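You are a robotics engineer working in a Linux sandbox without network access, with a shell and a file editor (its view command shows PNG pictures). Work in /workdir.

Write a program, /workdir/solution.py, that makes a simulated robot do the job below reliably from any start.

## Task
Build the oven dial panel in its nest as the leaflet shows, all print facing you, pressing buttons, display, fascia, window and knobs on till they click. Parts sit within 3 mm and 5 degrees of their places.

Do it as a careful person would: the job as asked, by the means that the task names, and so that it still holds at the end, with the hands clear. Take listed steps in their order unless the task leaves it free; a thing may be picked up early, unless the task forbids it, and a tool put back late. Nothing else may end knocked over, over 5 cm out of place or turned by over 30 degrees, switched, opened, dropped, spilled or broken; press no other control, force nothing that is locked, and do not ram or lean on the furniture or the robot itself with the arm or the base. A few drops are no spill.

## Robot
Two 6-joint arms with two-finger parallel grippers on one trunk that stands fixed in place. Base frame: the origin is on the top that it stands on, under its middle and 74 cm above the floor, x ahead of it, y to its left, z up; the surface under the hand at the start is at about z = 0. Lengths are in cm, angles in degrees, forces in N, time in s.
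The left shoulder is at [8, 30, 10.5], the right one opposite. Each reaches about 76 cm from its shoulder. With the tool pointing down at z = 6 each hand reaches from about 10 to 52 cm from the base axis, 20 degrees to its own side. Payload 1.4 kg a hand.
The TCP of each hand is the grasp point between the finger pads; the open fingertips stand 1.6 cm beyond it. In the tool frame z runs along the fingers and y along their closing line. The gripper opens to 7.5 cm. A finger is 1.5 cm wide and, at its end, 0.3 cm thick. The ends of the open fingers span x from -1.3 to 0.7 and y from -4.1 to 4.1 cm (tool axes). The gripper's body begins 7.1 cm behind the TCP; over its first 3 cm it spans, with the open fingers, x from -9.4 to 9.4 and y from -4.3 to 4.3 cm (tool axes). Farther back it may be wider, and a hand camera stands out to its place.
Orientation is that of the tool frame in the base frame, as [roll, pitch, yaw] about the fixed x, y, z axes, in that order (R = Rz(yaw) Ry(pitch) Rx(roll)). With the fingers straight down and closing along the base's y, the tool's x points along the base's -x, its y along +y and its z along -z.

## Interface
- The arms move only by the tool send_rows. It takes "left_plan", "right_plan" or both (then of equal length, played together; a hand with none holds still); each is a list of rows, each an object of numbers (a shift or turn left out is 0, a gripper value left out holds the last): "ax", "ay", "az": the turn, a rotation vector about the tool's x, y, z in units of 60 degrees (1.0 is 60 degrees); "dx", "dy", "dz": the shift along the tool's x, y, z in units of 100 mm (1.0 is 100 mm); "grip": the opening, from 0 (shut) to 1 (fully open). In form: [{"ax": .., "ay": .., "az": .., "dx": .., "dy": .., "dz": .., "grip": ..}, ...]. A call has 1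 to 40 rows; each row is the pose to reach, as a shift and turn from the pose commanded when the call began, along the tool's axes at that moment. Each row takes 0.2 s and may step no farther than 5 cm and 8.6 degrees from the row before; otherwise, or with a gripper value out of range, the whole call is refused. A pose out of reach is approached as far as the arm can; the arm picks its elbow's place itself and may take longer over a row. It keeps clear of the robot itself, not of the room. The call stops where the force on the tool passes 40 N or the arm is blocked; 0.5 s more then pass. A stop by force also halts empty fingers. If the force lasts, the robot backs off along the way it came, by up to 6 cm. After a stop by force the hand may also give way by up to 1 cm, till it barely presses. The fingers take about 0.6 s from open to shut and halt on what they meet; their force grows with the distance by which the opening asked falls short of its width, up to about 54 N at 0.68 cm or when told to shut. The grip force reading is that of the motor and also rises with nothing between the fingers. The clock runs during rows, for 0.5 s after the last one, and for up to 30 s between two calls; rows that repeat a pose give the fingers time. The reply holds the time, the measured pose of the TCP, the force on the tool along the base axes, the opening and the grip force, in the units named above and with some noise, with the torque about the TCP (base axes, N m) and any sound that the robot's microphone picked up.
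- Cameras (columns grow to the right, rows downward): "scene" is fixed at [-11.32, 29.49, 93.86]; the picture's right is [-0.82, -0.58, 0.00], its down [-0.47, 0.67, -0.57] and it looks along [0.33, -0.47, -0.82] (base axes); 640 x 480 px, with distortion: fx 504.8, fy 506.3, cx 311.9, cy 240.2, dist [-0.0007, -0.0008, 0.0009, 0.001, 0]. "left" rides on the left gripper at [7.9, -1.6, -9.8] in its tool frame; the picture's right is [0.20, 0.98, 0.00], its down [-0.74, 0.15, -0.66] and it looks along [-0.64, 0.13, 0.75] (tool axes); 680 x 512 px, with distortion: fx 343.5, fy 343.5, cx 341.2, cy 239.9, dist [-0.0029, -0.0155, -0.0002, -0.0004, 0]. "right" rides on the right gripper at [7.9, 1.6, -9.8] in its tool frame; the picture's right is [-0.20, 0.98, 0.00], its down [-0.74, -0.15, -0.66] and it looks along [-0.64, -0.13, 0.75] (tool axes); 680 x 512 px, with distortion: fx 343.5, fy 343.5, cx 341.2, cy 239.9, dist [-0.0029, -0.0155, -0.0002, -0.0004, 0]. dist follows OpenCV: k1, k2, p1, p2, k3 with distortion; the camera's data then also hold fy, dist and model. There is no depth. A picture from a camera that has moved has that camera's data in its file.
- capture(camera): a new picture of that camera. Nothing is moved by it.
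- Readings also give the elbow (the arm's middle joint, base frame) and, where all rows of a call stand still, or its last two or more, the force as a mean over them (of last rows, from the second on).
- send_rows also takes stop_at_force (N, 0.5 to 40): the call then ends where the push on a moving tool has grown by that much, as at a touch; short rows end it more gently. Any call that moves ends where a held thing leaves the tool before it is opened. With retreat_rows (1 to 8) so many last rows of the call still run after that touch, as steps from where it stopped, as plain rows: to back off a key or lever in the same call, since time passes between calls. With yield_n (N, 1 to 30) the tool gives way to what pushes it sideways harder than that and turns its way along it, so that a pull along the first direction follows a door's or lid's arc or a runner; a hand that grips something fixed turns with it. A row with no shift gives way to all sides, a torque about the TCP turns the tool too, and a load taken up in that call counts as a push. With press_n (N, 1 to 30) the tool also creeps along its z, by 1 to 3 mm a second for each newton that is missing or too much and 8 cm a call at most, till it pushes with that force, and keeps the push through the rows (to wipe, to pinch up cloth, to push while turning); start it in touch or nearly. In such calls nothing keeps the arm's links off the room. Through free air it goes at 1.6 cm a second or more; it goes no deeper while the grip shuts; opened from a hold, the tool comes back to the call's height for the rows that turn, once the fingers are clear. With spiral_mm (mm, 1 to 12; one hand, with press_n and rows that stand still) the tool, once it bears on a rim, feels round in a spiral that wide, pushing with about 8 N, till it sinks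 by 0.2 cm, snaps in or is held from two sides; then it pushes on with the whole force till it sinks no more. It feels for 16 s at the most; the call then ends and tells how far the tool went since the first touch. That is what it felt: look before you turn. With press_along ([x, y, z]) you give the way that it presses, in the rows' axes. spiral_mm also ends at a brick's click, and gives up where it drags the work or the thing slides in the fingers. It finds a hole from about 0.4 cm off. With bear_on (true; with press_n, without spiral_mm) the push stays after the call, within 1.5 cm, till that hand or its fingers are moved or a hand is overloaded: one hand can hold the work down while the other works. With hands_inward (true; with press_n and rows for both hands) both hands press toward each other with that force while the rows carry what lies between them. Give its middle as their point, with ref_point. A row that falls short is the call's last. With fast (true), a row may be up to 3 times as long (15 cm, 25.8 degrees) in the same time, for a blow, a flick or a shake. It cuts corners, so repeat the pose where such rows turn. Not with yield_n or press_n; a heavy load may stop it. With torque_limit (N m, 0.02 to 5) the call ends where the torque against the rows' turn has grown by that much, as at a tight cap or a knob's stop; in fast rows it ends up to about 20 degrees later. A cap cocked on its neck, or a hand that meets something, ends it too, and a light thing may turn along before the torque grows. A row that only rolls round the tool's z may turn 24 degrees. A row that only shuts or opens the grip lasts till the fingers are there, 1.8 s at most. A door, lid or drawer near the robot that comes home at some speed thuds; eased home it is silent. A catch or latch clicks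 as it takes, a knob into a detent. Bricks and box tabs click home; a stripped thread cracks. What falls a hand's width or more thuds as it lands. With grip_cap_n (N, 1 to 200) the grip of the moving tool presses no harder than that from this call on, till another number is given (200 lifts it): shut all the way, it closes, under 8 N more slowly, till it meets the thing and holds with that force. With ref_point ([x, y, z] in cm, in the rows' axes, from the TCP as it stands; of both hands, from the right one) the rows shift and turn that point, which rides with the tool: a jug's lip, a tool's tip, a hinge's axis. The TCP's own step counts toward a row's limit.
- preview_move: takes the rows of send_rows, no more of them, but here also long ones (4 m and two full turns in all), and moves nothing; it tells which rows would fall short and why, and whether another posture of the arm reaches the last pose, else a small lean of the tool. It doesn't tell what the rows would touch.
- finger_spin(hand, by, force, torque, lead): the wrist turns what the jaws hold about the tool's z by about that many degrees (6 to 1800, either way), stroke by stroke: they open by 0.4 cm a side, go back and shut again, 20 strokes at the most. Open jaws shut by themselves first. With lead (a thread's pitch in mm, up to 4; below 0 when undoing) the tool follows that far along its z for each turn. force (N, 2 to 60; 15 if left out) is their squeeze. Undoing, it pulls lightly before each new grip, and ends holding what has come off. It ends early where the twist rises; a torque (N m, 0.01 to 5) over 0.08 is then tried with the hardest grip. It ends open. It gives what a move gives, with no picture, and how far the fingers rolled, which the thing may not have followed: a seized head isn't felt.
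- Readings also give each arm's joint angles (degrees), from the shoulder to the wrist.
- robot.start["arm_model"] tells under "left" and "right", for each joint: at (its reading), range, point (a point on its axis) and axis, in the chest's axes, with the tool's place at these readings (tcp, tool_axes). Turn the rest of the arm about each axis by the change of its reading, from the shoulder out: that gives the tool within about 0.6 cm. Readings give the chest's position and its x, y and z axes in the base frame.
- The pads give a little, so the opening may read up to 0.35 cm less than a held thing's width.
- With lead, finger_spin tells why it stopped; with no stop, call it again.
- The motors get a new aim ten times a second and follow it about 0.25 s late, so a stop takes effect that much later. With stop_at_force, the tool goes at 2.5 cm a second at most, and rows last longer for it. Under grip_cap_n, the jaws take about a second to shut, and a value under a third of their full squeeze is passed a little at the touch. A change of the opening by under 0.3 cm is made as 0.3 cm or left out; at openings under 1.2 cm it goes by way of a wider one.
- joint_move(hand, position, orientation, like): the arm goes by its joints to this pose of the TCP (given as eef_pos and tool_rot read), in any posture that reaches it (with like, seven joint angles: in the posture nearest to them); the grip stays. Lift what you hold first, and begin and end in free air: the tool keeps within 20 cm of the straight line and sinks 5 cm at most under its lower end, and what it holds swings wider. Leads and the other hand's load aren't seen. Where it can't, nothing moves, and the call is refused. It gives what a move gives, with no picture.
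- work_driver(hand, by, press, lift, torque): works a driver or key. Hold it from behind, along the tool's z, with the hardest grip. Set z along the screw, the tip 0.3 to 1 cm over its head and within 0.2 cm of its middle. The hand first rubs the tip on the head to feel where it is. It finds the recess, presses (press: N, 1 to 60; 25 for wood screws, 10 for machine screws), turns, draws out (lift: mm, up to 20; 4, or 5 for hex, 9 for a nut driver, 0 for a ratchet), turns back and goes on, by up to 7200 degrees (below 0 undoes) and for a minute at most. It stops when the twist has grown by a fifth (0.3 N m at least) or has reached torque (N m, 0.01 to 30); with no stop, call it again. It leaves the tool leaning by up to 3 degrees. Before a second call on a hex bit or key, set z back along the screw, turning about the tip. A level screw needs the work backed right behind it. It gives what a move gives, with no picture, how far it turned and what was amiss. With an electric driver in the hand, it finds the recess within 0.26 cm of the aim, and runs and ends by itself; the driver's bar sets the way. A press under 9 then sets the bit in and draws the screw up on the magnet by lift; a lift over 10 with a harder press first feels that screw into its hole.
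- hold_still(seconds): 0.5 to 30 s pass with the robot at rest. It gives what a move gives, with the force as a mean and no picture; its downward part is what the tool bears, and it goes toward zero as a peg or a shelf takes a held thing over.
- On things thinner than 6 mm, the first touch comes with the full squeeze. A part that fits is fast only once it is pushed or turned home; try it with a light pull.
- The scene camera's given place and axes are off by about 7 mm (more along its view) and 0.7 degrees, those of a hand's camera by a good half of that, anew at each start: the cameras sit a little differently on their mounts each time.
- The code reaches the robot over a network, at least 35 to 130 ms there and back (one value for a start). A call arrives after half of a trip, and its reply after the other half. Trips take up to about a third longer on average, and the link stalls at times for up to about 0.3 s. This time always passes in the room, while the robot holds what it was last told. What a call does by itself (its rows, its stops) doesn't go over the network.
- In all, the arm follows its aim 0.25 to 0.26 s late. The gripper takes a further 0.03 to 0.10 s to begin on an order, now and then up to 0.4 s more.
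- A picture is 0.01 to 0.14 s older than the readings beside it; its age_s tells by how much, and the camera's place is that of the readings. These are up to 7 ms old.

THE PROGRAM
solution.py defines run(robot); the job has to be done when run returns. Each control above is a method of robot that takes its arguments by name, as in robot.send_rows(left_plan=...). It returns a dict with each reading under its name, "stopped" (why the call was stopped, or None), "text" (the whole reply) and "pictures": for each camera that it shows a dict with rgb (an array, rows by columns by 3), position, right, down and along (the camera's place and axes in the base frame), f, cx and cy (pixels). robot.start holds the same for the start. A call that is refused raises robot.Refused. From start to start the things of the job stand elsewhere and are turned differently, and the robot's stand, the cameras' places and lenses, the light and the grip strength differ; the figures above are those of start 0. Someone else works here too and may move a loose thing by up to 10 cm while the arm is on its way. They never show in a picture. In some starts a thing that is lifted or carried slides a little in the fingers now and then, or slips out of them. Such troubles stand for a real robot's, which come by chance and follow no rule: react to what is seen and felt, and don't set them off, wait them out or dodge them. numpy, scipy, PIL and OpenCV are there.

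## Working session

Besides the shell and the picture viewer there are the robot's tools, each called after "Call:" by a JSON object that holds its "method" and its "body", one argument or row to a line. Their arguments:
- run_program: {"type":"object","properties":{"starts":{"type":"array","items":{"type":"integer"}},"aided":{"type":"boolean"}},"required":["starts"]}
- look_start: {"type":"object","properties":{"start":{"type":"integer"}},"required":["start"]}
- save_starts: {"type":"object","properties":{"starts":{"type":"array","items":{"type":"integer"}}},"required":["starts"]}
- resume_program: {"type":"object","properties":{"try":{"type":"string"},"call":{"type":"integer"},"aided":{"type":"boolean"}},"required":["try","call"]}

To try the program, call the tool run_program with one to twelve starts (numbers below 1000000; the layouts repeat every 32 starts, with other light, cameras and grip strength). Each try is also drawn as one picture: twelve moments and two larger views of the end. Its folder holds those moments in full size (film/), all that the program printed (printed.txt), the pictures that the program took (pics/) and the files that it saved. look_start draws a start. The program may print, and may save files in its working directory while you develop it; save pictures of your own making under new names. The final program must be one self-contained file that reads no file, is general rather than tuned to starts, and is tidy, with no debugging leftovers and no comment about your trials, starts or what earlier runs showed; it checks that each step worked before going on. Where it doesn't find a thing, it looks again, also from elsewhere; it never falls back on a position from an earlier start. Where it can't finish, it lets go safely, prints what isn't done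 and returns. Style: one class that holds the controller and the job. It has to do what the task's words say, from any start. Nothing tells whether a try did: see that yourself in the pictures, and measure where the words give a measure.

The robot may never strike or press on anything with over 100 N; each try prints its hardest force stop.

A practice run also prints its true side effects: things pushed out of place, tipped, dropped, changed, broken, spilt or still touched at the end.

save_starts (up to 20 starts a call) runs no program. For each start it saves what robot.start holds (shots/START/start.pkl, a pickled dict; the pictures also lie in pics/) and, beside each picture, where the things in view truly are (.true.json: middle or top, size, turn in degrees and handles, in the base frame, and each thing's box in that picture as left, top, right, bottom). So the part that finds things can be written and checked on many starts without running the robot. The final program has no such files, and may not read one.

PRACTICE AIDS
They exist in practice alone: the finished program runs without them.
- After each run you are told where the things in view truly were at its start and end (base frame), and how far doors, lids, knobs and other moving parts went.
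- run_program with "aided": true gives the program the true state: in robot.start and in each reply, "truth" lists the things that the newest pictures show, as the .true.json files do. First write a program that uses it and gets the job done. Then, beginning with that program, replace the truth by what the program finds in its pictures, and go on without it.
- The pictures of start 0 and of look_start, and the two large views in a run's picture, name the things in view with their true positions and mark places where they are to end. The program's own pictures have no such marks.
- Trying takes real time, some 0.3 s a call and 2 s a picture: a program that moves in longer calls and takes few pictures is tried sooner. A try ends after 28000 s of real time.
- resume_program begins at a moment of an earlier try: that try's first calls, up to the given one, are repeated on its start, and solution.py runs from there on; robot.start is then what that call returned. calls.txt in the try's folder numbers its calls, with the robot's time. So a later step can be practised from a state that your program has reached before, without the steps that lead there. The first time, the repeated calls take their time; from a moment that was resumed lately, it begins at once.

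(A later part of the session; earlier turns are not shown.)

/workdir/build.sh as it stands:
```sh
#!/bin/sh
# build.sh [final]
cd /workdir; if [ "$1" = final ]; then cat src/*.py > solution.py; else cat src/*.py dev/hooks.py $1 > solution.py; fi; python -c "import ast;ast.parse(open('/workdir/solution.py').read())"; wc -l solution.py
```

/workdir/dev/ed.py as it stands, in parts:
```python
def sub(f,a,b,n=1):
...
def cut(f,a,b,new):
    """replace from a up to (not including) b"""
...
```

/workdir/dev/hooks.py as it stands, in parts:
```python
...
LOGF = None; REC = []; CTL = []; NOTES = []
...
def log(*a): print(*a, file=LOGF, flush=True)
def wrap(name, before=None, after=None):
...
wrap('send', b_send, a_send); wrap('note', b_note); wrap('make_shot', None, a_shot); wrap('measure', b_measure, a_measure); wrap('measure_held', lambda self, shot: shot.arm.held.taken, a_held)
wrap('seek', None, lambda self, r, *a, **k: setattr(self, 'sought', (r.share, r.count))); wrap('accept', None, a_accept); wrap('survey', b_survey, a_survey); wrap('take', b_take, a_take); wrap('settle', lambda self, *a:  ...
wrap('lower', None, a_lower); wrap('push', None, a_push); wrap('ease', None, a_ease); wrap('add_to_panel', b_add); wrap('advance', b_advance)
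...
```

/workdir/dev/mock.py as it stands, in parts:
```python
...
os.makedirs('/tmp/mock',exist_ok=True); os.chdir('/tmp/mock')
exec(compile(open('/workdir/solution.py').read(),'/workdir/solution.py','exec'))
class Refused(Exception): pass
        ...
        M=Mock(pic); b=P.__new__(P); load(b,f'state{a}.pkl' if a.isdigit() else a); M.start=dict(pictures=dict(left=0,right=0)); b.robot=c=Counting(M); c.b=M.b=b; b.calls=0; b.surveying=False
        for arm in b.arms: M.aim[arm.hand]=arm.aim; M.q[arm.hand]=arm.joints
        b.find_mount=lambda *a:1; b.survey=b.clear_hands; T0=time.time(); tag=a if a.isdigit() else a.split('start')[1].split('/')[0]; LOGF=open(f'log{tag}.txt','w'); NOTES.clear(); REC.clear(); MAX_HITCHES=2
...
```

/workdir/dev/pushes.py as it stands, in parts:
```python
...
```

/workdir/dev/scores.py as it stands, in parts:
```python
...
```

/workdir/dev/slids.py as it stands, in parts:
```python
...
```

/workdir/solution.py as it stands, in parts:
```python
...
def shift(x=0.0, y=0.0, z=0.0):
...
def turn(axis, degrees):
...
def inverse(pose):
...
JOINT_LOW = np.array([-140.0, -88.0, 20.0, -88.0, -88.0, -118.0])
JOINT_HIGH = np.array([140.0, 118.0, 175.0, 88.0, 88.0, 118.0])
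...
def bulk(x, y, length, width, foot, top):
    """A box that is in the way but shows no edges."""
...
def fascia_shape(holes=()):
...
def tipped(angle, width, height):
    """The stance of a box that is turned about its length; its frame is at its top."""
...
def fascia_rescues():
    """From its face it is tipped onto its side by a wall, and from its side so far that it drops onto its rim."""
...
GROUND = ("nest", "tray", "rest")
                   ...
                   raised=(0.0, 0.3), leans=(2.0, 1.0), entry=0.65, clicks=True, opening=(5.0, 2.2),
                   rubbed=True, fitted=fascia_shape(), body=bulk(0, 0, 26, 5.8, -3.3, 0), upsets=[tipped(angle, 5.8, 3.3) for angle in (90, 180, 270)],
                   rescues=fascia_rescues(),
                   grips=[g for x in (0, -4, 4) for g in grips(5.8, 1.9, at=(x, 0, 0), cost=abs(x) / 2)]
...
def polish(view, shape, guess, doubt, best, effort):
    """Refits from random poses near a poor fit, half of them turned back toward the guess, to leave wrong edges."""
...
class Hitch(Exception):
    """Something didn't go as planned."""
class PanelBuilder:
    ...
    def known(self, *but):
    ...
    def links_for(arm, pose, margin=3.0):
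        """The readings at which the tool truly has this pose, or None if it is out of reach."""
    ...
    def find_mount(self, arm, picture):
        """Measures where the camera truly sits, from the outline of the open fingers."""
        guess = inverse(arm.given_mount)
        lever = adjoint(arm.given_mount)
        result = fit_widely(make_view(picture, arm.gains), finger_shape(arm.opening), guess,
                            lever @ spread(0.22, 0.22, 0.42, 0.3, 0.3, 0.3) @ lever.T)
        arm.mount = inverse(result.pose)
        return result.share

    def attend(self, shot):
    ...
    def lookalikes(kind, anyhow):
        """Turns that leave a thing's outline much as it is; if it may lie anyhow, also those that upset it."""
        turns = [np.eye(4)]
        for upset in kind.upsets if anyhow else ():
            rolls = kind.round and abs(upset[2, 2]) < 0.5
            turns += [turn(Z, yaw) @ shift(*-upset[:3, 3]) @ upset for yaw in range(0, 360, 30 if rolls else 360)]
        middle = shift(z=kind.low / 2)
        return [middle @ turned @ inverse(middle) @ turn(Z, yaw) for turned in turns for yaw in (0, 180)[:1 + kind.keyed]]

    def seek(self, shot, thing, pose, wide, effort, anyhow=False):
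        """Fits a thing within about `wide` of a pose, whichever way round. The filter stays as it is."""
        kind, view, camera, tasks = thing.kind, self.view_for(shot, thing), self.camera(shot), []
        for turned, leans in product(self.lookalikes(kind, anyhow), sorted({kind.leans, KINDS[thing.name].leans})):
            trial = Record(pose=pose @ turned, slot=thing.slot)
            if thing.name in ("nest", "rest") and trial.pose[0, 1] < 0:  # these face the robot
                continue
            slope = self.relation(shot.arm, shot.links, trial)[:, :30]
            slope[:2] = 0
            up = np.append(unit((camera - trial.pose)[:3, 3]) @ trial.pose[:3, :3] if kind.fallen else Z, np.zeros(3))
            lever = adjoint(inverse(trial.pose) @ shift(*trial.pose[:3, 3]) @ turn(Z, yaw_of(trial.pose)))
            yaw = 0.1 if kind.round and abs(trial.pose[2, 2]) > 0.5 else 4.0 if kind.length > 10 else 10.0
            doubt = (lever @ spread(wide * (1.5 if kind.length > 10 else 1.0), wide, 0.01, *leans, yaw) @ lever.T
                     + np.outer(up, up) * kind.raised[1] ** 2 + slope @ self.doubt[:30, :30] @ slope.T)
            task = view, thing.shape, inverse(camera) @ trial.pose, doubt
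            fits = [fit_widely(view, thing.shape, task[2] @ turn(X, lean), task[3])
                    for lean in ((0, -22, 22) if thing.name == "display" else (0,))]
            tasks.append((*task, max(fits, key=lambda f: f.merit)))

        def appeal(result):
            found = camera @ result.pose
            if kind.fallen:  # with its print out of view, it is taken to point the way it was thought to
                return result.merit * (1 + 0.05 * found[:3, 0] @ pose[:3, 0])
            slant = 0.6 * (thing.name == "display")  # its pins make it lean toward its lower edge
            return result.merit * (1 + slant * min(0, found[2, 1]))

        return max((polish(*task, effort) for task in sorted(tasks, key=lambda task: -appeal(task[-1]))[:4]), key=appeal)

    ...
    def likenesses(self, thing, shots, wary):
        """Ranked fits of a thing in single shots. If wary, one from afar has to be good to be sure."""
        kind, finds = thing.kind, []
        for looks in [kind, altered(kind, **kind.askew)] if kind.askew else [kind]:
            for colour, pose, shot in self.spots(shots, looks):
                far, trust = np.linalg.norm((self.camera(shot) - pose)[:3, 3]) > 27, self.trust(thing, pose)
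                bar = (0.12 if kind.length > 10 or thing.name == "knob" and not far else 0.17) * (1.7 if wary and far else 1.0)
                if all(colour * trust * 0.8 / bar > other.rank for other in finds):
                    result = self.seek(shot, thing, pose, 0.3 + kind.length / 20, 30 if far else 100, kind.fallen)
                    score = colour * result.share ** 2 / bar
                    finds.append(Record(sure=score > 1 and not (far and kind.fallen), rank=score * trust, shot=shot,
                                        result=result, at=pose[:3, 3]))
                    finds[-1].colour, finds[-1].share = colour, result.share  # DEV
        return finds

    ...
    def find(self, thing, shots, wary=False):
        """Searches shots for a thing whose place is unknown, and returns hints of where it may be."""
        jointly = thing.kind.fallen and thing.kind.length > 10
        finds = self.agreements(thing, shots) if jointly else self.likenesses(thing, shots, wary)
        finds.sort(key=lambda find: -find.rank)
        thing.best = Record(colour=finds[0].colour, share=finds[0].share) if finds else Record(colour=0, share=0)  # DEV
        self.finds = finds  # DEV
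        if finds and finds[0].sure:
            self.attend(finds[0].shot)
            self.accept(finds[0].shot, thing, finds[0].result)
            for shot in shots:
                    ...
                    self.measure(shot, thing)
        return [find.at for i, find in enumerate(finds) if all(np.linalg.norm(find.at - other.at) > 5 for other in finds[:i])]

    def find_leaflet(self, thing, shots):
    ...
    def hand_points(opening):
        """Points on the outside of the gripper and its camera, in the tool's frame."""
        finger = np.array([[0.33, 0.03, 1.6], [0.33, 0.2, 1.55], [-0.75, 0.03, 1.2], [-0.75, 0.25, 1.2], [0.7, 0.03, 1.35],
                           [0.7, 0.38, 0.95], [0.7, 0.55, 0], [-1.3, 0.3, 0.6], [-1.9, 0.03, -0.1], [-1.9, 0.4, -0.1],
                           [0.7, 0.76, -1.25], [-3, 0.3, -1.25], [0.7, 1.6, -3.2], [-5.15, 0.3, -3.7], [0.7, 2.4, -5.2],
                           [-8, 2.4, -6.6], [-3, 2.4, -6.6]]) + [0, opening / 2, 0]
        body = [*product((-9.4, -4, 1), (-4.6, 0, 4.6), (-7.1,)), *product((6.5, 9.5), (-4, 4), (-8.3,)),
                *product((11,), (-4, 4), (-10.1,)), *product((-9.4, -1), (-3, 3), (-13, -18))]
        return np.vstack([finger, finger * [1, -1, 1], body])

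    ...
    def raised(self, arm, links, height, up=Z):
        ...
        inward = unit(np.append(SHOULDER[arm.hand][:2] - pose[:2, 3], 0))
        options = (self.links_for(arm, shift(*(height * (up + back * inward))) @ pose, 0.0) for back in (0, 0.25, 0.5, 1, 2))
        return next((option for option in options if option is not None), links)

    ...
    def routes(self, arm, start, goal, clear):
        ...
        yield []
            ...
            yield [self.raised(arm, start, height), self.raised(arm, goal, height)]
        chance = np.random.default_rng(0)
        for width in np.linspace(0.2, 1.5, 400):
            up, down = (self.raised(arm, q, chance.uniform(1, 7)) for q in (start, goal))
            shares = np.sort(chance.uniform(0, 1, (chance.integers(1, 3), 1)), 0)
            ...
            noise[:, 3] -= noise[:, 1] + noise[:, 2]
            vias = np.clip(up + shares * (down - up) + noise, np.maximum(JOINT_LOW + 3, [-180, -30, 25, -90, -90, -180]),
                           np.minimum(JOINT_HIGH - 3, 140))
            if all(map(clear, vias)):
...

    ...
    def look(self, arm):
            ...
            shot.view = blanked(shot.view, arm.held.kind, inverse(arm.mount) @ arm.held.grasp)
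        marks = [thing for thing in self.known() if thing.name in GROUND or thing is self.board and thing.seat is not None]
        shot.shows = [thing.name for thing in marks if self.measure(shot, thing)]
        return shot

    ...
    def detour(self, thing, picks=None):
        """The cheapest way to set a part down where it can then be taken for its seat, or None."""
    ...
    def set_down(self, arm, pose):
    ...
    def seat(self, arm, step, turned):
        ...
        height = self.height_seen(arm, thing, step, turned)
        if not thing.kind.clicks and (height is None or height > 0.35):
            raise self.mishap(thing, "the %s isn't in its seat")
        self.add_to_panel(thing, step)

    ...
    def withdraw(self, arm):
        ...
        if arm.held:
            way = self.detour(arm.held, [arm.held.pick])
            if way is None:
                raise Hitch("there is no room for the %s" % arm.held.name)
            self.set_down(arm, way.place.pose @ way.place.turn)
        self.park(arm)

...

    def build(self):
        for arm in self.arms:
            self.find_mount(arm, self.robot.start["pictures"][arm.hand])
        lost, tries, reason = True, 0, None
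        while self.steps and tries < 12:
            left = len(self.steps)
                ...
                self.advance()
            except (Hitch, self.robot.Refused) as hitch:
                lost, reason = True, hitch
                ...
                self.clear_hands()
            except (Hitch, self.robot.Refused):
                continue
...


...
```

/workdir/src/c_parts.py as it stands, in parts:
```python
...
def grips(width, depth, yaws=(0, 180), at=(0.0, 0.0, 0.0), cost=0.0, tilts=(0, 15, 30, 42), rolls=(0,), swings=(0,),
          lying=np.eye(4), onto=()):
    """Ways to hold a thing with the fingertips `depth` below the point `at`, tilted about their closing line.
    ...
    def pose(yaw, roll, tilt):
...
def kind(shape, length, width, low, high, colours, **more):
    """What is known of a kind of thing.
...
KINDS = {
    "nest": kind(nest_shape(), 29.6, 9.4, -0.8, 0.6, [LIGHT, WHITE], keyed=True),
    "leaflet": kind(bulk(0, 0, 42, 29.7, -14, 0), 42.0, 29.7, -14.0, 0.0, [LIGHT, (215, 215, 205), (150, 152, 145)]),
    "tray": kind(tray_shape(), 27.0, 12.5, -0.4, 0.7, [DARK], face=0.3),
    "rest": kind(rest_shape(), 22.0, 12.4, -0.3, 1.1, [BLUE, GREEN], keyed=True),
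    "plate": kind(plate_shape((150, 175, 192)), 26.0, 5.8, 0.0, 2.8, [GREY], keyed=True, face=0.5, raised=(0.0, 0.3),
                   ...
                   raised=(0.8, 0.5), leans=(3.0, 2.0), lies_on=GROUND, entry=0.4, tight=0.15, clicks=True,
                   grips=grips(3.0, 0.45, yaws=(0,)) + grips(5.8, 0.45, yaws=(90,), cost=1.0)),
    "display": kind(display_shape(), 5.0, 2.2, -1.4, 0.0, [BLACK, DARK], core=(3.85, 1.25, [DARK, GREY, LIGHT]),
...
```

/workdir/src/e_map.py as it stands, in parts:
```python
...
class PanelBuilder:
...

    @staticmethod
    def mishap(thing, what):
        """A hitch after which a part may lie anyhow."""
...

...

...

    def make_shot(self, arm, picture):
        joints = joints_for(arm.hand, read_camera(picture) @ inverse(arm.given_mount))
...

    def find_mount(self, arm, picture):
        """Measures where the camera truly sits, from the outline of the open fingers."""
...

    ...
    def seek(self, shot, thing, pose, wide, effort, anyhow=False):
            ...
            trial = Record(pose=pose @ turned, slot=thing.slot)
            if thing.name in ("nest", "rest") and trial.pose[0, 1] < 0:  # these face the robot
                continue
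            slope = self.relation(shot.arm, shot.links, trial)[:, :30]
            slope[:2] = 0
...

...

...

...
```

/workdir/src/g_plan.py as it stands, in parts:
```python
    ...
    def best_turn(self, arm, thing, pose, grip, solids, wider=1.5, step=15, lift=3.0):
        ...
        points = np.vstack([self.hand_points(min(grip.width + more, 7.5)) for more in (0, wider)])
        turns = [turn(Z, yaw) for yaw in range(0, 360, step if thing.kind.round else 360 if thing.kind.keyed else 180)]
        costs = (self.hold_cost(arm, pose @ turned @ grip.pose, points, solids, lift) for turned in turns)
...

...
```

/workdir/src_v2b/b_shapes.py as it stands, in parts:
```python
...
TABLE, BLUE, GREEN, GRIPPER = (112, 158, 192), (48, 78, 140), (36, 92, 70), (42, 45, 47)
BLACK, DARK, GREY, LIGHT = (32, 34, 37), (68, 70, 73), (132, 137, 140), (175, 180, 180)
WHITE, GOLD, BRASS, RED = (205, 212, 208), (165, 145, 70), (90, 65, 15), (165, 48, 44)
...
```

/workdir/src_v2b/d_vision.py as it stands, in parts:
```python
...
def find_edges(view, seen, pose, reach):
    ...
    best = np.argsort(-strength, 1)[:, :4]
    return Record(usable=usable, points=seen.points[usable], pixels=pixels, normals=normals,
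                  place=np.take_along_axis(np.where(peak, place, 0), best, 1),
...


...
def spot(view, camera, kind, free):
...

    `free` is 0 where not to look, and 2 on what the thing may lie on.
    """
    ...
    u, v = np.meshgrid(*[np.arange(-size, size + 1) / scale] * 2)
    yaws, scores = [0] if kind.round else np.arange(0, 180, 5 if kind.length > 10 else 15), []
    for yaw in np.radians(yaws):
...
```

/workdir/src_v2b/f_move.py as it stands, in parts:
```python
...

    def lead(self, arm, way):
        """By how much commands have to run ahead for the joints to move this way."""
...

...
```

```bash
cd /workdir/dev; export OMP_NUM_THREADS=1 OPENBLAS_NUM_THREADS=1; cat > states.sh <<'E'
#!/bin/sh
# first state of a run for each of the 32 layouts
for d in /workdir/runs/028_start* /workdir/runs/020_start7[789] /workdir/runs/020_start8[0-5] /workdir/runs/024_start8[679] /workdir/runs/024_start9*; do ls $d/state*.pkl | sort -t e -k2 -V | head -1; done
E
chmod +x states.sh; ./states.sh | wc -l; sed -i 's/^        for arm in b.arms: M.aim/        w=b.named["window"]; w.pose=w.pose@turn(Z,180*(yaw_of(w.pose)>0)) if w.pose is not None else None\n&/' mock.py
cat > /tmp/e1.py <<'E'
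from ed import *
sub('d',"np.arange(0, 180, 5 if","np.arange(-180, 0, 5 if")
sub('d','''    `free` is 0 where not to look, and 2 on what the thing may lie on.''','''    The poses face the robot. `free` is 0 where not to look, and 2 on what the thing may lie on.''')
sub('e','''            if thing.name in ("nest", "rest") and trial.pose[0, 1] < 0:  # these face the robot
                continue
''','')
sub('c',"[LIGHT, WHITE], keyed=True),","[LIGHT, WHITE]),")
sub('c',"[BLUE, GREEN], keyed=True),","[BLUE, GREEN]),")
sub('c',"grips=grips(3.0, 0.45, yaws=(0,)) + grips(5.8, 0.45, yaws=(90,), cost=1.0)","grips=grips(3.0, 0.45) + grips(5.8, 0.45, (90, 270), cost=1.0)")
sub('g',"step if thing.kind.round else 360 if thing.kind.keyed else 180)","step if thing.kind.round else 360)")
E
python - <<'E'
exec(open('/tmp/e1.py').read())
E
../build.sh; ./states.sh > /tmp/states; (python mock.py $(head -15 /tmp/states) > /tmp/o1 2>&1 & python mock.py $(tail -n +16 /tmp/states) > /tmp/o2 2>&1; wait); cat /tmp/o1 /tmp/o2 | tr -d "'" | cut -c1-150
```

```text
30
1919 solution.py
100 calls 486 t 10 [] relays [yellow, display, display, fascia, knob] max cost 1.3
101 calls 417 t 7 [] relays [board, window] max cost 1.9
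102 calls 435 t 9 [] relays [board, display, fascia] max cost 1.9
103 calls 488 t 11 [] relays [display, board, yellow, fascia, knob] max cost 1.8
104 calls 421 t 8 [] relays [board, fascia] max cost 1.3
105 calls 448 t 11 [] relays [display, board, fascia] max cost 1.6
106 calls 420 t 7 [] relays [board, board] max cost 0.9
107 calls 442 t 20 [] relays [board, display, fascia] max cost 1.2
96 calls 439 t 8 [] relays [board, display, window] max cost 1.2
97 calls 485 t 13 [] relays [yellow, display, display, fascia, knob] max cost 1.8
98 calls 465 t 17 [] relays [plate, board, display, fascia] max cost 1.5
99 calls 398 t 7 [] relays [board] max cost 0.8
77 calls 445 t 10 [] relays [display, fascia, knob] max cost 1.6
78 calls 419 t 7 [] relays [board, window] max cost 1.3
79 calls 493 t 11 [] relays [yellow, display, display, fascia, knob] max cost 1.4
80 calls 404 t 6 [] relays [fascia] max cost 1.8
81 calls 404 t 7 [] relays [display] max cost 0.6
82 calls 470 t 10 [] relays [red, yellow, fascia, knob] max cost 2.1
83 calls 465 t 12 [] relays [plate, board, display, window] max cost 2.8
84 calls 491 t 17 [] relays [red, yellow, display, fascia, knob] max cost 1.2
85 calls 422 t 7 [] relays [display, window] max cost 1.2
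86 calls 424 t 15 [] relays [board, fascia] max cost 1.7
87 calls 438 t 9 [] relays [board, display, fascia] max cost 0.9
89 calls 406 t 13 [] relays [fascia] max cost 0.9
90 calls 472 t 20 [] relays [display, plate, board, fascia, window] max cost 0.9
91 calls 471 t 9 [] relays [board, yellow, fascia, knob] max cost 1.7
92 calls 436 t 10 [] relays [display, board, fascia] max cost 1.3
93 calls 418 t 10 [] relays [board, fascia] max cost 1.7
94 calls 433 t 7 [] relays [display, fascia] max cost 1.2
95 calls 386 t 6 [] relays [] max cost 2.1
```

```bash
cd /tmp/mock; for s in 97 100 79 106; do grep -A1 "take display\|seat display" log$s.txt | grep "take\|seat " | cut -c1-130; grep "set down" log$s.txt | cut -c1-100 | tr '\n' ' '; echo; echo; done; grep -h "take display\|seat display" /workdir/runs/028_start{97,100}/log.txt | cut -c1-130; grep -h "take window\|seat window" log*.txt | awk '{print $1,$(NF-2)}' | tr -d ']' | sort | tr '\n' ' '
```

```text
  take display [45.31 69.25  1.22] left tilt 62 w 5.0  cost 1.8 q [ 48.  55.  47.  55. -16. -37.] call 300
  take display [40.77 27.25  1.3 ] left tilt 15 w 5.0  cost 0.4 q [-16.  39.  81.  74.  14. -43.] call 319
  take display [40.77 30.25  1.16] left tilt 0 w 2.2  cost 1.2 q [-4. 38. 79. 73. 17. 34.] call 336
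  seat display q [-25.  -3. 123.  59.   1. -67.] call 343
  set down at [34.77  0.25  1.8 ] 60 lean 0 q [48. 40. 70. 64.  2.  8.]   set down at [40.77 27.25  1.4 ] 30 lean 35 q [  1.  12. 115.  39. -23. -60.]   set down at [40.77 30.25  1.26] 30 lean 20 q [ -8.  27.  95.  60.   5. -54.]   set down at [40.77  3.25  3.3 ] 90 lean 0 q [44. 41. 66. 57. 13. 42.]   set down at [34.77  3.25  1.8 ] 60 lean 0 q [51. 47. 59. 69.  2.  6.] 

  take display [45.77 56.11  1.26] left tilt 30 w 5.0  cost 0.9 q [36. 47. 59. 63.  5. 32.] call 305
  take display [22.64 35.41  1.3 ] left tilt 0 w 5.0  cost 0.8 q [ 11.  25. 114.  72.   5. -10.] call 323
  take display [25.64 38.41  1.16] left tilt 0 w 2.2  cost 1.2 q [ 20.  10. 120.  60.  14.  40.] call 340
  seat display q [-43.   7. 113.  58.  -1. -49.] call 347
  set down at [16.64 -0.59  1.8 ] 60 lean 0 q [ 68.  22. 102.  57.   1.  -8.]   set down at [22.64 35.41  1.4 ] 90 lean 35 q [ 15.  -5. 134.  54.   0. -16.]   set down at [25.64 38.41  1.26] 60 lean 20 q [  7.  12. 121.  60.  11. -37.]   set down at [16.64 11.41  3.3 ] -90 lean 0 q [76. 48. 58. 74.  1. 14.]   set down at [16.64 -0.59  1.8 ] 60 lean 0 q [ 68.  22. 102.  57.   1.  -8.] 

  take display [51.04 48.15  1.26] left tilt 30 w 5.0  cost 0.1 q [24. 50. 54. 62. -2.  8.] call 307
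  take display [22.63 35.4   1.3 ] left tilt 0 w 5.0  cost 0.8 q [ 12.  26. 114.  72.   4.  -6.] call 326
  take display [22.63 35.4   1.16] left tilt 0 w 2.2  cost 1.2 q [ 26.   4. 128.  63.   6.  69.] call 343
  seat display q [-42.   6. 114.  57.  -2. -45.] call 350
  set down at [19.63 -0.6   1.8 ] 60 lean 0 q [65. 38. 81. 73.  2. -5.]   set down at [22.63 35.4   1.4 ] 90 lean 35 q [ 16.  -4. 133.  53.  -1. -12.]   set down at [22.63 35.4   1.26] 90 lean 20 q [ 14.  11. 123.  62.   2.  -9.]   set down at [40.63 -0.6   3.3 ] -90 lean 0 q [45. 50. 53. 74.  1. 45.]   set down at [16.63 -0.6   1.8 ] 60 lean 0 q [ 70.  21. 103.  54.   1. -11.] 

  take display [ 43.13 -15.39   1.25] right tilt 0 w 2.2  cost 0.8 q [ 34.  29.  93.  47. -20.  18.] call 313
  seat display q [ 43.   4. 116.  55.  -1.  47.] call 320
  set down at [37.63 29.65  0.16] 0 lean 0 q [  9.  18. 108.  57.  -2.  81.]   set down at [19.63  8.65  0.16] 60 lean 0 q [-50.  10. 119.  55.  -2.  20.] 

  take display [44.99 69.45  1.28] left tilt 62 w 5.0  cost 1.7 q [ 48.  55.  47.  55. -16. -37.] call 521
  take display [44.93 69.38  1.14] left tilt 72 w 5.0  cost 1.7 q [ 49.  50.  57.  47. -19. -38.] call 524
  take display [39.87 31.39  1.24] left tilt 0 w 2.2  cost 1.0 q [-3. 36. 82. 72. 18. 32.] call 552
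  seat display q [-24.  -3. 124.  60.   1. -67.] call 559
      #133 at seat display s0.72 n122
  take display [45.36 55.81  1.26] left tilt 30 w 5.0  cost 0.8 q [36. 46. 61. 63.  5. 40.] call 446
  take display [22.17 35.5   1.26] left tilt 0 w 2.2  cost 0.9 q [ 26.   3. 129.  65.   8.  64.] call 469
  seat display q [-42.   7. 113.  58.  -1. -49.] call 476
      #115 at seat display s0.72 n128
seat -30. seat -45. seat -47. seat -47. seat -48. seat -49. seat -50. seat -51. seat -63. seat -65. seat -65. seat -65. seat -66. seat -69. seat -91. seat 51. seat 54. seat 54. seat 54. seat 56. seat 56. seat 59. seat 66. seat 70. seat 72. seat 78. seat 79. seat 79. seat 81. seat 81. seat 91. seat 91. seat 91. seat 92. seat 92. seat 93. seat 94. seat 94. seat 94. seat 96. seat 96. take -100. take -101. take -101. take -103. take -103. take -104. take -107. take -51. take -55. take -56. take -58. take -59. take -62. take -62. take -62. take -79. take 113. take 25. take 25. take 25. take 25. take 29. take 32. take 38. take 44. take 46. take 46. take 46. take 46. take 48. take 50. take 52. take 53. take 53. take 54. take 55. take 55. take 55. take 55. take 56. take 56. take 56. take 57. take 57. take 61. take 62. take 62. take 62. take 66. take 67. 
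```

```bash
cd /workdir; cat runs/0{19,20,24,28}_start*/log.txt | grep -A1 "height seen" | grep -v "^--" | paste - - | awk '{n=$5; h=$3; if (h=="None") none[n]++; else {if (!(n in mx) || h>mx[n]) mx[n]=h; if (!(n in mn) || h<mn[n]) mn[n]=h}; c[n]++} END {for (n in c) print n, c[n], mn[n], mx[n], none[n]}'; awk 'length>120 {print FILENAME": "FNR": "length}' src/*.py; python -m pyflakes --version 2>&1 | head -1;  python -m pycodestyle --version 2>&1 | head -1
```

```text
orange 40 -0.1 0.02 
window 36 -0.12 0.08 
display 39 0.03 0.14 
spacer 160 -0.21 0.1 
board 40 -0.22 -0.05 
fascia 36 -0.28 0.01 
red 40 -0.11 0.14 
white 40 -0.1 0.06 
yellow 40 -0.1 0.04 
plate 40 -0.18 -0.09 
knob 70 -0.08 0.08 
green 40 -0.09 0.04 
blue 40 -0.1 0.08 
src/c_parts.py: 195: 151
src/e_map.py: 210: 122
src/e_map.py: 236: 121
src/e_map.py: 282: 127
src/e_map.py: 323: 126
src/f_move.py: 127: 123
src/f_move.py: 173: 125
src/f_move.py: 191: 121
src/g_plan.py: 15: 123
python3.13: No module named pyflakes
python3.13: No module named pycodestyle
```

```bash
cd /workdir/dev; export OMP_NUM_THREADS=1 OPENBLAS_NUM_THREADS=1; cat > /tmp/e1.py <<'E'
from ed import *
sub('h','''        if not thing.kind.clicks and (height is None or height > 0.35):
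''','''        home = thing.kind.clicks if height is None else height < (0.7 if thing.kind.clicks else 0.35)
        if not home:
''')
sub('h','''            way = self.detour(arm.held, [arm.held.pick])
            if way is None:
                raise Hitch("there is no room for the %s" % arm.held.name)
            self.set_down(arm, way.place.pose @ way.place.turn)
''','''            way = self.detour(arm.held, [arm.held.pick])
            place = way.place if way else arm.held.pick
            self.set_down(arm, place.pose @ place.turn)
''')
sub('h',"except (Hitch, self.robot.Refused) as hitch:","except troubles as hitch:")
sub('h',"except (Hitch, self.robot.Refused):","except troubles:")
sub('h','''        lost, tries, reason = True, 0, None
''','''        troubles = Hitch, self.robot.Refused, np.linalg.LinAlgError
        lost, tries, reason = True, 0, None
''')
sub('h','''    def build(self):
''','''    def build(self):
        """Works through the leaflet's steps. After a hitch it surveys the table anew and goes on from what it finds."""
''')
sub('e','''        arm.mount = inverse(result.pose)
        return result.share
''','''        if result.share > 0.25:
            arm.mount = inverse(result.pose)
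        arm.mount_share = result.share  # DEV
''')
sub('c','''                   rubbed=True, fitted=fascia_shape(), body=bulk(0, 0, 26, 5.8, -3.3, 0), upsets=[tipped(angle, 5.8, 3.3) for angle in (90, 180, 270)],
                   rescues=fascia_rescues(),''','''                   rubbed=True, fitted=fascia_shape(), body=bulk(0, 0, 26, 5.8, -3.3, 0),
                   upsets=[tipped(angle, 5.8, 3.3) for angle in (90, 180, 270)], rescues=fascia_rescues(),''')
sub('e','''        middle = shift(z=kind.low / 2)
        return [middle @ turned @ inverse(middle) @ turn(Z, yaw) for turned in turns for yaw in (0, 180)[:1 + kind.keyed]]''','''        middle, yaws = shift(z=kind.low / 2), (0, 180) if kind.keyed else (0,)
        return [middle @ turned @ inverse(middle) @ turn(Z, yaw) for turned, yaw in product(turns, yaws)]''')
sub('e','''        return max((polish(*task, effort) for task in sorted(tasks, key=lambda task: -appeal(task[-1]))[:4]), key=appeal)''','''        tasks.sort(key=lambda task: -appeal(task[-1]))
        return max((polish(*task, effort) for task in tasks[:4]), key=appeal)''')
sub('e','''                bar = (0.12 if kind.length > 10 or thing.name == "knob" and not far else 0.17) * (1.7 if wary and far else 1.0)
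''','''                faint = kind.length > 10 or thing.name == "knob" and not far
                bar = (0.12 if faint else 0.17) * (1.7 if wary and far else 1.0)
''')
sub('e','''        return [find.at for i, find in enumerate(finds) if all(np.linalg.norm(find.at - other.at) > 5 for other in finds[:i])]''','''        return [find.at for i, find in enumerate(finds)
                if all(np.linalg.norm(find.at - other.at) > 5 for other in finds[:i])]''')
cut('f','''        finger = np.array([[0.33, 0.03, 1.6]''','''        body = [*product((-9.4''','''        finger = np.array([[0.33, 0.03, 1.6], [0.33, 0.2, 1.55], [-0.75, 0.03, 1.2], [-0.75, 0.25, 1.2],
                           [0.7, 0.03, 1.35], [0.7, 0.38, 0.95], [0.7, 0.55, 0], [-1.3, 0.3, 0.6], [-1.9, 0.03, -0.1],
                           [-1.9, 0.4, -0.1], [0.7, 0.76, -1.25], [-3, 0.3, -1.25], [0.7, 1.6, -3.2],
                           [-5.15, 0.3, -3.7], [0.7, 2.4, -5.2], [-8, 2.4, -6.6], [-3, 2.4, -6.6]])
        finger[:, 1] += opening / 2
''')
sub('f','''        options = (self.links_for(arm, shift(*(height * (up + back * inward))) @ pose, 0.0) for back in (0, 0.25, 0.5, 1, 2))''','''        options = (self.links_for(arm, shift(*(height * (up + back * inward))) @ pose, 0.0)
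                   for back in (0, 0.25, 0.5, 1, 2))''')
sub('f','''            vias = np.clip(up + shares * (down - up) + noise, np.maximum(JOINT_LOW + 3, [-180, -30, 25, -90, -90, -180]),
                           np.minimum(JOINT_HIGH - 3, 140))''','''            vias = np.clip(up + shares * (down - up) + noise, low, high)''')
sub('f','''        chance = np.random.default_rng(0)
        for width in np.linspace(0.2, 1.5, 400):''','''        chance = np.random.default_rng(0)
        low, high = np.maximum(JOINT_LOW + 3, [-180, -30, 25, -90, -90, -180]), np.minimum(JOINT_HIGH - 3, 140)
        for width in np.linspace(0.2, 1.5, 400):''')
sub('g','''        marks = [thing for thing in self.known() if thing.name in GROUND or thing is self.board and thing.seat is not None]
''','''        marks = [thing for thing in self.known()
                 if thing.name in GROUND or thing is self.board and thing.seat is not None]
''')
sub('k',"wrap('seek', None,","wrap('find_mount', None, lambda self, r, c, arm, p: LOGF and log('mount s%.2f' % arm.mount_share)); wrap('seek', None,")
E
python - <<'E'
exec(open('/tmp/e1.py').read())
E
cat > ../build.sh <<'E'
#!/bin/sh
# build.sh [final | extra.py]
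cd /workdir; if [ "$1" = final ]; then cat src/*.py | grep -v '# DEV$' > solution.py; else cat src/*.py dev/hooks.py $1 > solution.py; fi; python -c "import ast;ast.parse(open('/workdir/solution.py').read())"; wc -l solution.py
E
../build.sh final; cat > unused.py <<'E'
import ast,re,collections
src=open('/workdir/solution.py').read(); T=ast.parse(src)
words=collections.Counter(re.findall(r'[A-Za-z_]\w*',re.sub(r'""".*?"""|#.*?\n','\n',src,flags=re.S)))
print('once:',[w for w,c in words.items() if c==1 and any(isinstance(n,(ast.FunctionDef,)) and n.name==w or isinstance(n,ast.Name) and n.id==w and isinstance(n.ctx,ast.Store) or isinstance(n,ast.keyword) and n.arg==w or isinstance(n,ast.Attribute) and n.attr==w and isinstance(n.ctx,ast.Store) or isinstance(n,ast.alias) and n.name==w for n in ast.walk(T))])
for f in ast.walk(T):
    if isinstance(f,ast.FunctionDef):
        st={n.id for n in ast.walk(f) if isinstance(n,ast.Name) and isinstance(n.ctx,ast.Store)}|{a.arg for a in f.args.args}; ld={n.id for n in ast.walk(f) if isinstance(n,ast.Name) and isinstance(n.ctx,ast.Load)}
        if st-ld-{'_'}: print(f.name,st-ld-{'_'})
ld={n.attr for n in ast.walk(T) if isinstance(n,ast.Attribute) and isinstance(n.ctx,ast.Load)}
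print('fields never read:',{k.arg for n in ast.walk(T) if isinstance(n,ast.Call) and getattr(n.func,'id','') in('Record','dict','altered') for k in n.keywords if k.arg}-ld, {n.attr for n in ast.walk(T) if isinstance(n,ast.Attribute) and isinstance(n.ctx,ast.Store)}-ld)
print('long',[i+1 for i,l in enumerate(src.split('\n')) if len(l)>120])
E
python unused.py
```

```text
1803 solution.py
once: ['SimpleNamespace', 'numpy', 'full_matrices', 'borderType', '__init__', 'initial', 'orientation', 'like', 'rcond', 'run']
make_shot {'self'}
find_mount {'self'}
lead {'self'}
fields never read: {'usable'} set()
long []
```

```bash
cd /workdir/dev; export OMP_NUM_THREADS=1 OPENBLAS_NUM_THREADS=1; grep -n "usable" *.py | cut -c1-120; cat > /tmp/e1.py <<'E'
from ed import *
sub('d',"Record(usable=usable, points=","Record(points=")
sub('e',"    def make_shot(self, arm, picture):","    @staticmethod\n    def make_shot(arm, picture):")
sub('e',"    def find_mount(self, arm, picture):","    @staticmethod\n    def find_mount(arm, picture):")
sub('f',"    def lead(self, arm, way):","    @staticmethod\n    def lead(arm, way):")
E
python - <<'E'
exec(open('/tmp/e1.py').read())
E
../build.sh;  cat t_sv.py | cut -c1-200; (python mock.py $(head -2 /tmp/states) > /tmp/o1 2>&1 ; python t_sv.py 10 028_start107 028_start96 >> /tmp/o1 2>&1 & python t_sv.py 10 028_start105 028_start101 > /tmp/o2 2>&1; wait); cat /tmp/o1 /tmp/o2 | tr -d "'" | cut -c1-450
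```

```text
core.py:47:            g,w=match(o.view,r.found,r.pose,2.5 if it<its/2 else 1.0); J=slopes(o.view,r.found,r.pose); idx=r
core.py:75:                g,w=match(v,f,o.pose,4 if it<its/3 else 2 if it<2*its/3 else 1); J=slopes(v,f,o.pose); idx=se
1931 solution.py
"""replay first sweep of runs against truth: python t_sv.py N 014_start24 010_start2 ..."""
import sys,os,json
exec(open('/workdir/dev/mock.py').read().split("if __name__")[0])
LOGF=open('pre.txt','w')
NM={'grey back plate':'plate','dial board':'board','brass spacer':'spacer','silver-topped knob':'knob','black fascia':'fascia','display window':'window','digit display':'display'}
def truth(s):
    out=[]
    for c in ('scene','left','right'):
        j=json.load(open(f'/workdir/shots/{s%32}/pics/000_{c}.true.json'))
        out+=[(NM.get(t['name'],t['name'].split()[0]),np.array(t['centre']),t['yaw']) for t in (j['things'] if isinstance(j,dict) else j)]
    return out
def replay(run,n=10):
    s=int(run.split('start')[1]); shots=[]
    if run.startswith('010'):
        L=pickle.load(open(f'/workdir/runs/{run}/log.pkl','rb')); start=dict(L[0][3]); start['pictures']={'left':L[0][2],'right':L[1][2]}
        b=P(Record(start=start)); b.calls=0; b.surveying=True
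        for tag,h,p,r,t in L:
            arm=b.arms[h=='right']; arm.opening=r[h+'_gripper_width']; arm.links=joints_for(h,read_tool(r,h))
            if tag=='start': b.find_mount(arm,p)
            elif tag!='open': shots.append(b.make_shot(arm,p))
        return b,shots
    start=pickle.load(open(f'/workdir/shots/{s%32}/start.pkl','rb')); R=pickle.load(open(f'/workdir/runs/{run}/rec.pkl','rb'))
    b=P(Record(start=start)); b.calls=0; b.surveying=True
    for r in R[:n]:
        arm=b.arms[r['hand']=='right']; arm.mount=r['mount']; arm.opening=r['opening']; arm.links=r['links']; p=dict(r['meta'],rgb=cv2.imdecode(r['jpg'],1))
        arm.given_mount=inverse(tool_pose(arm.hand,r['links']))@read_camera(p) if s>31 else arm.given_mount
        shots.append(b.make_shot(arm,p))
    return b,shots
if __name__=='__main__':
  for run in sys.argv[2:]:
    b,shots=replay(run,int(sys.argv[1])); out=[]; H=[]; b.look_closer=lambda p,k:H.append((sys._getframe(1).f_locals['thing'],p)); f0=b.find
    def f(th,shots,wary=False):
        h=f0(th,shots,wary); th.hints=h; th.sure=th.pose is not None
        return h if th.sure else (f0(th,shots),h)[1]
    b.find=f; t0=time.process_time(); b.search(shots,True); T=truth(int(run.split('start')[1]))
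    for th in b.things:
        best=getattr(th,'best',None); sc=best and 'c%.0f s%.0f'%(best.colour*100,best.share*100); tt=[t for t in T if t[0]==th.name]
        at=th.pose[:3,3] if th.pose is not None else (getattr(th,'hints',[])+[None])[0]
        err=min([np.hypot(*(t[1]-at)[:2]) for t in tt],default=-1) if at is not None else -1
        if th.pose is None and best: out.append('%s MISSING %s hint %s err %.1f'%(th.name,sc,np.round(th.hints)[:3,:2].tolist() if th.hints else None,err))
        elif th.pose is None: pass
        elif err>1.5 or th.name in('display',) or not getattr(th,'sure',1): out.append('%s %s err %.1f%s'%(th.name[:3]+'?'*(not th.sure),sc,err,at[:2].round() if err<0 or err>1.5 else ''))
        if th.pose is not None and th.kind.keyed and tt and abs((yaw_of(th.pose)-tt[0][2]+180)%360-180)>12: out.append(th.name+' YAW %.0f vs %.0f'%(yaw_of(th.pose),tt[0][2]))
    print(run[4:],'%.0fs'%(time.process_time()-t0),'; '.join(out),flush=True)
    for arm in b.arms: arm.command=arm.joints=arm.links; arm.aim=tool_pose(arm.hand,arm.links); arm.grip=0
    b.calls=int(run.split('start')[1]); del b.look_closer,b.find; save(b)
100 calls 486 t 10 [] relays [yellow, display, display, fascia, knob] max cost 1.3
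101 calls 417 t 6 [] relays [board, window] max cost 1.9
start107 72s pla? c47 s64 err 0.6; dis c85 s68 err 0.6; kno? c69 s56 err 0.1; kno? c76 s53 err 0.1; whi? c69 s61 err 0.4; spa? c77 s58 err 0.1; spa? c81 s56 err 0.1; spa? c77 s58 err 0.2
start96 58s dis c75 s65 err 0.5; kno? c63 s63 err 0.2; kno? c55 s62 err 0.2
start105 60s pla? c46 s65 err 0.2; dis c79 s72 err 0.6; kno? c65 s64 err 0.0; kno? c64 s65 err 0.1; spa? c83 s58 err 0.1
start101 56s dis c86 s79 err 0.3; spa? c75 s60 err 0.2; spa? c70 s61 err 0.2; spa? c74 s59 err 0.2
```

```bash
cd /workdir; ./build.sh
```

```text
1931 solution.py
```

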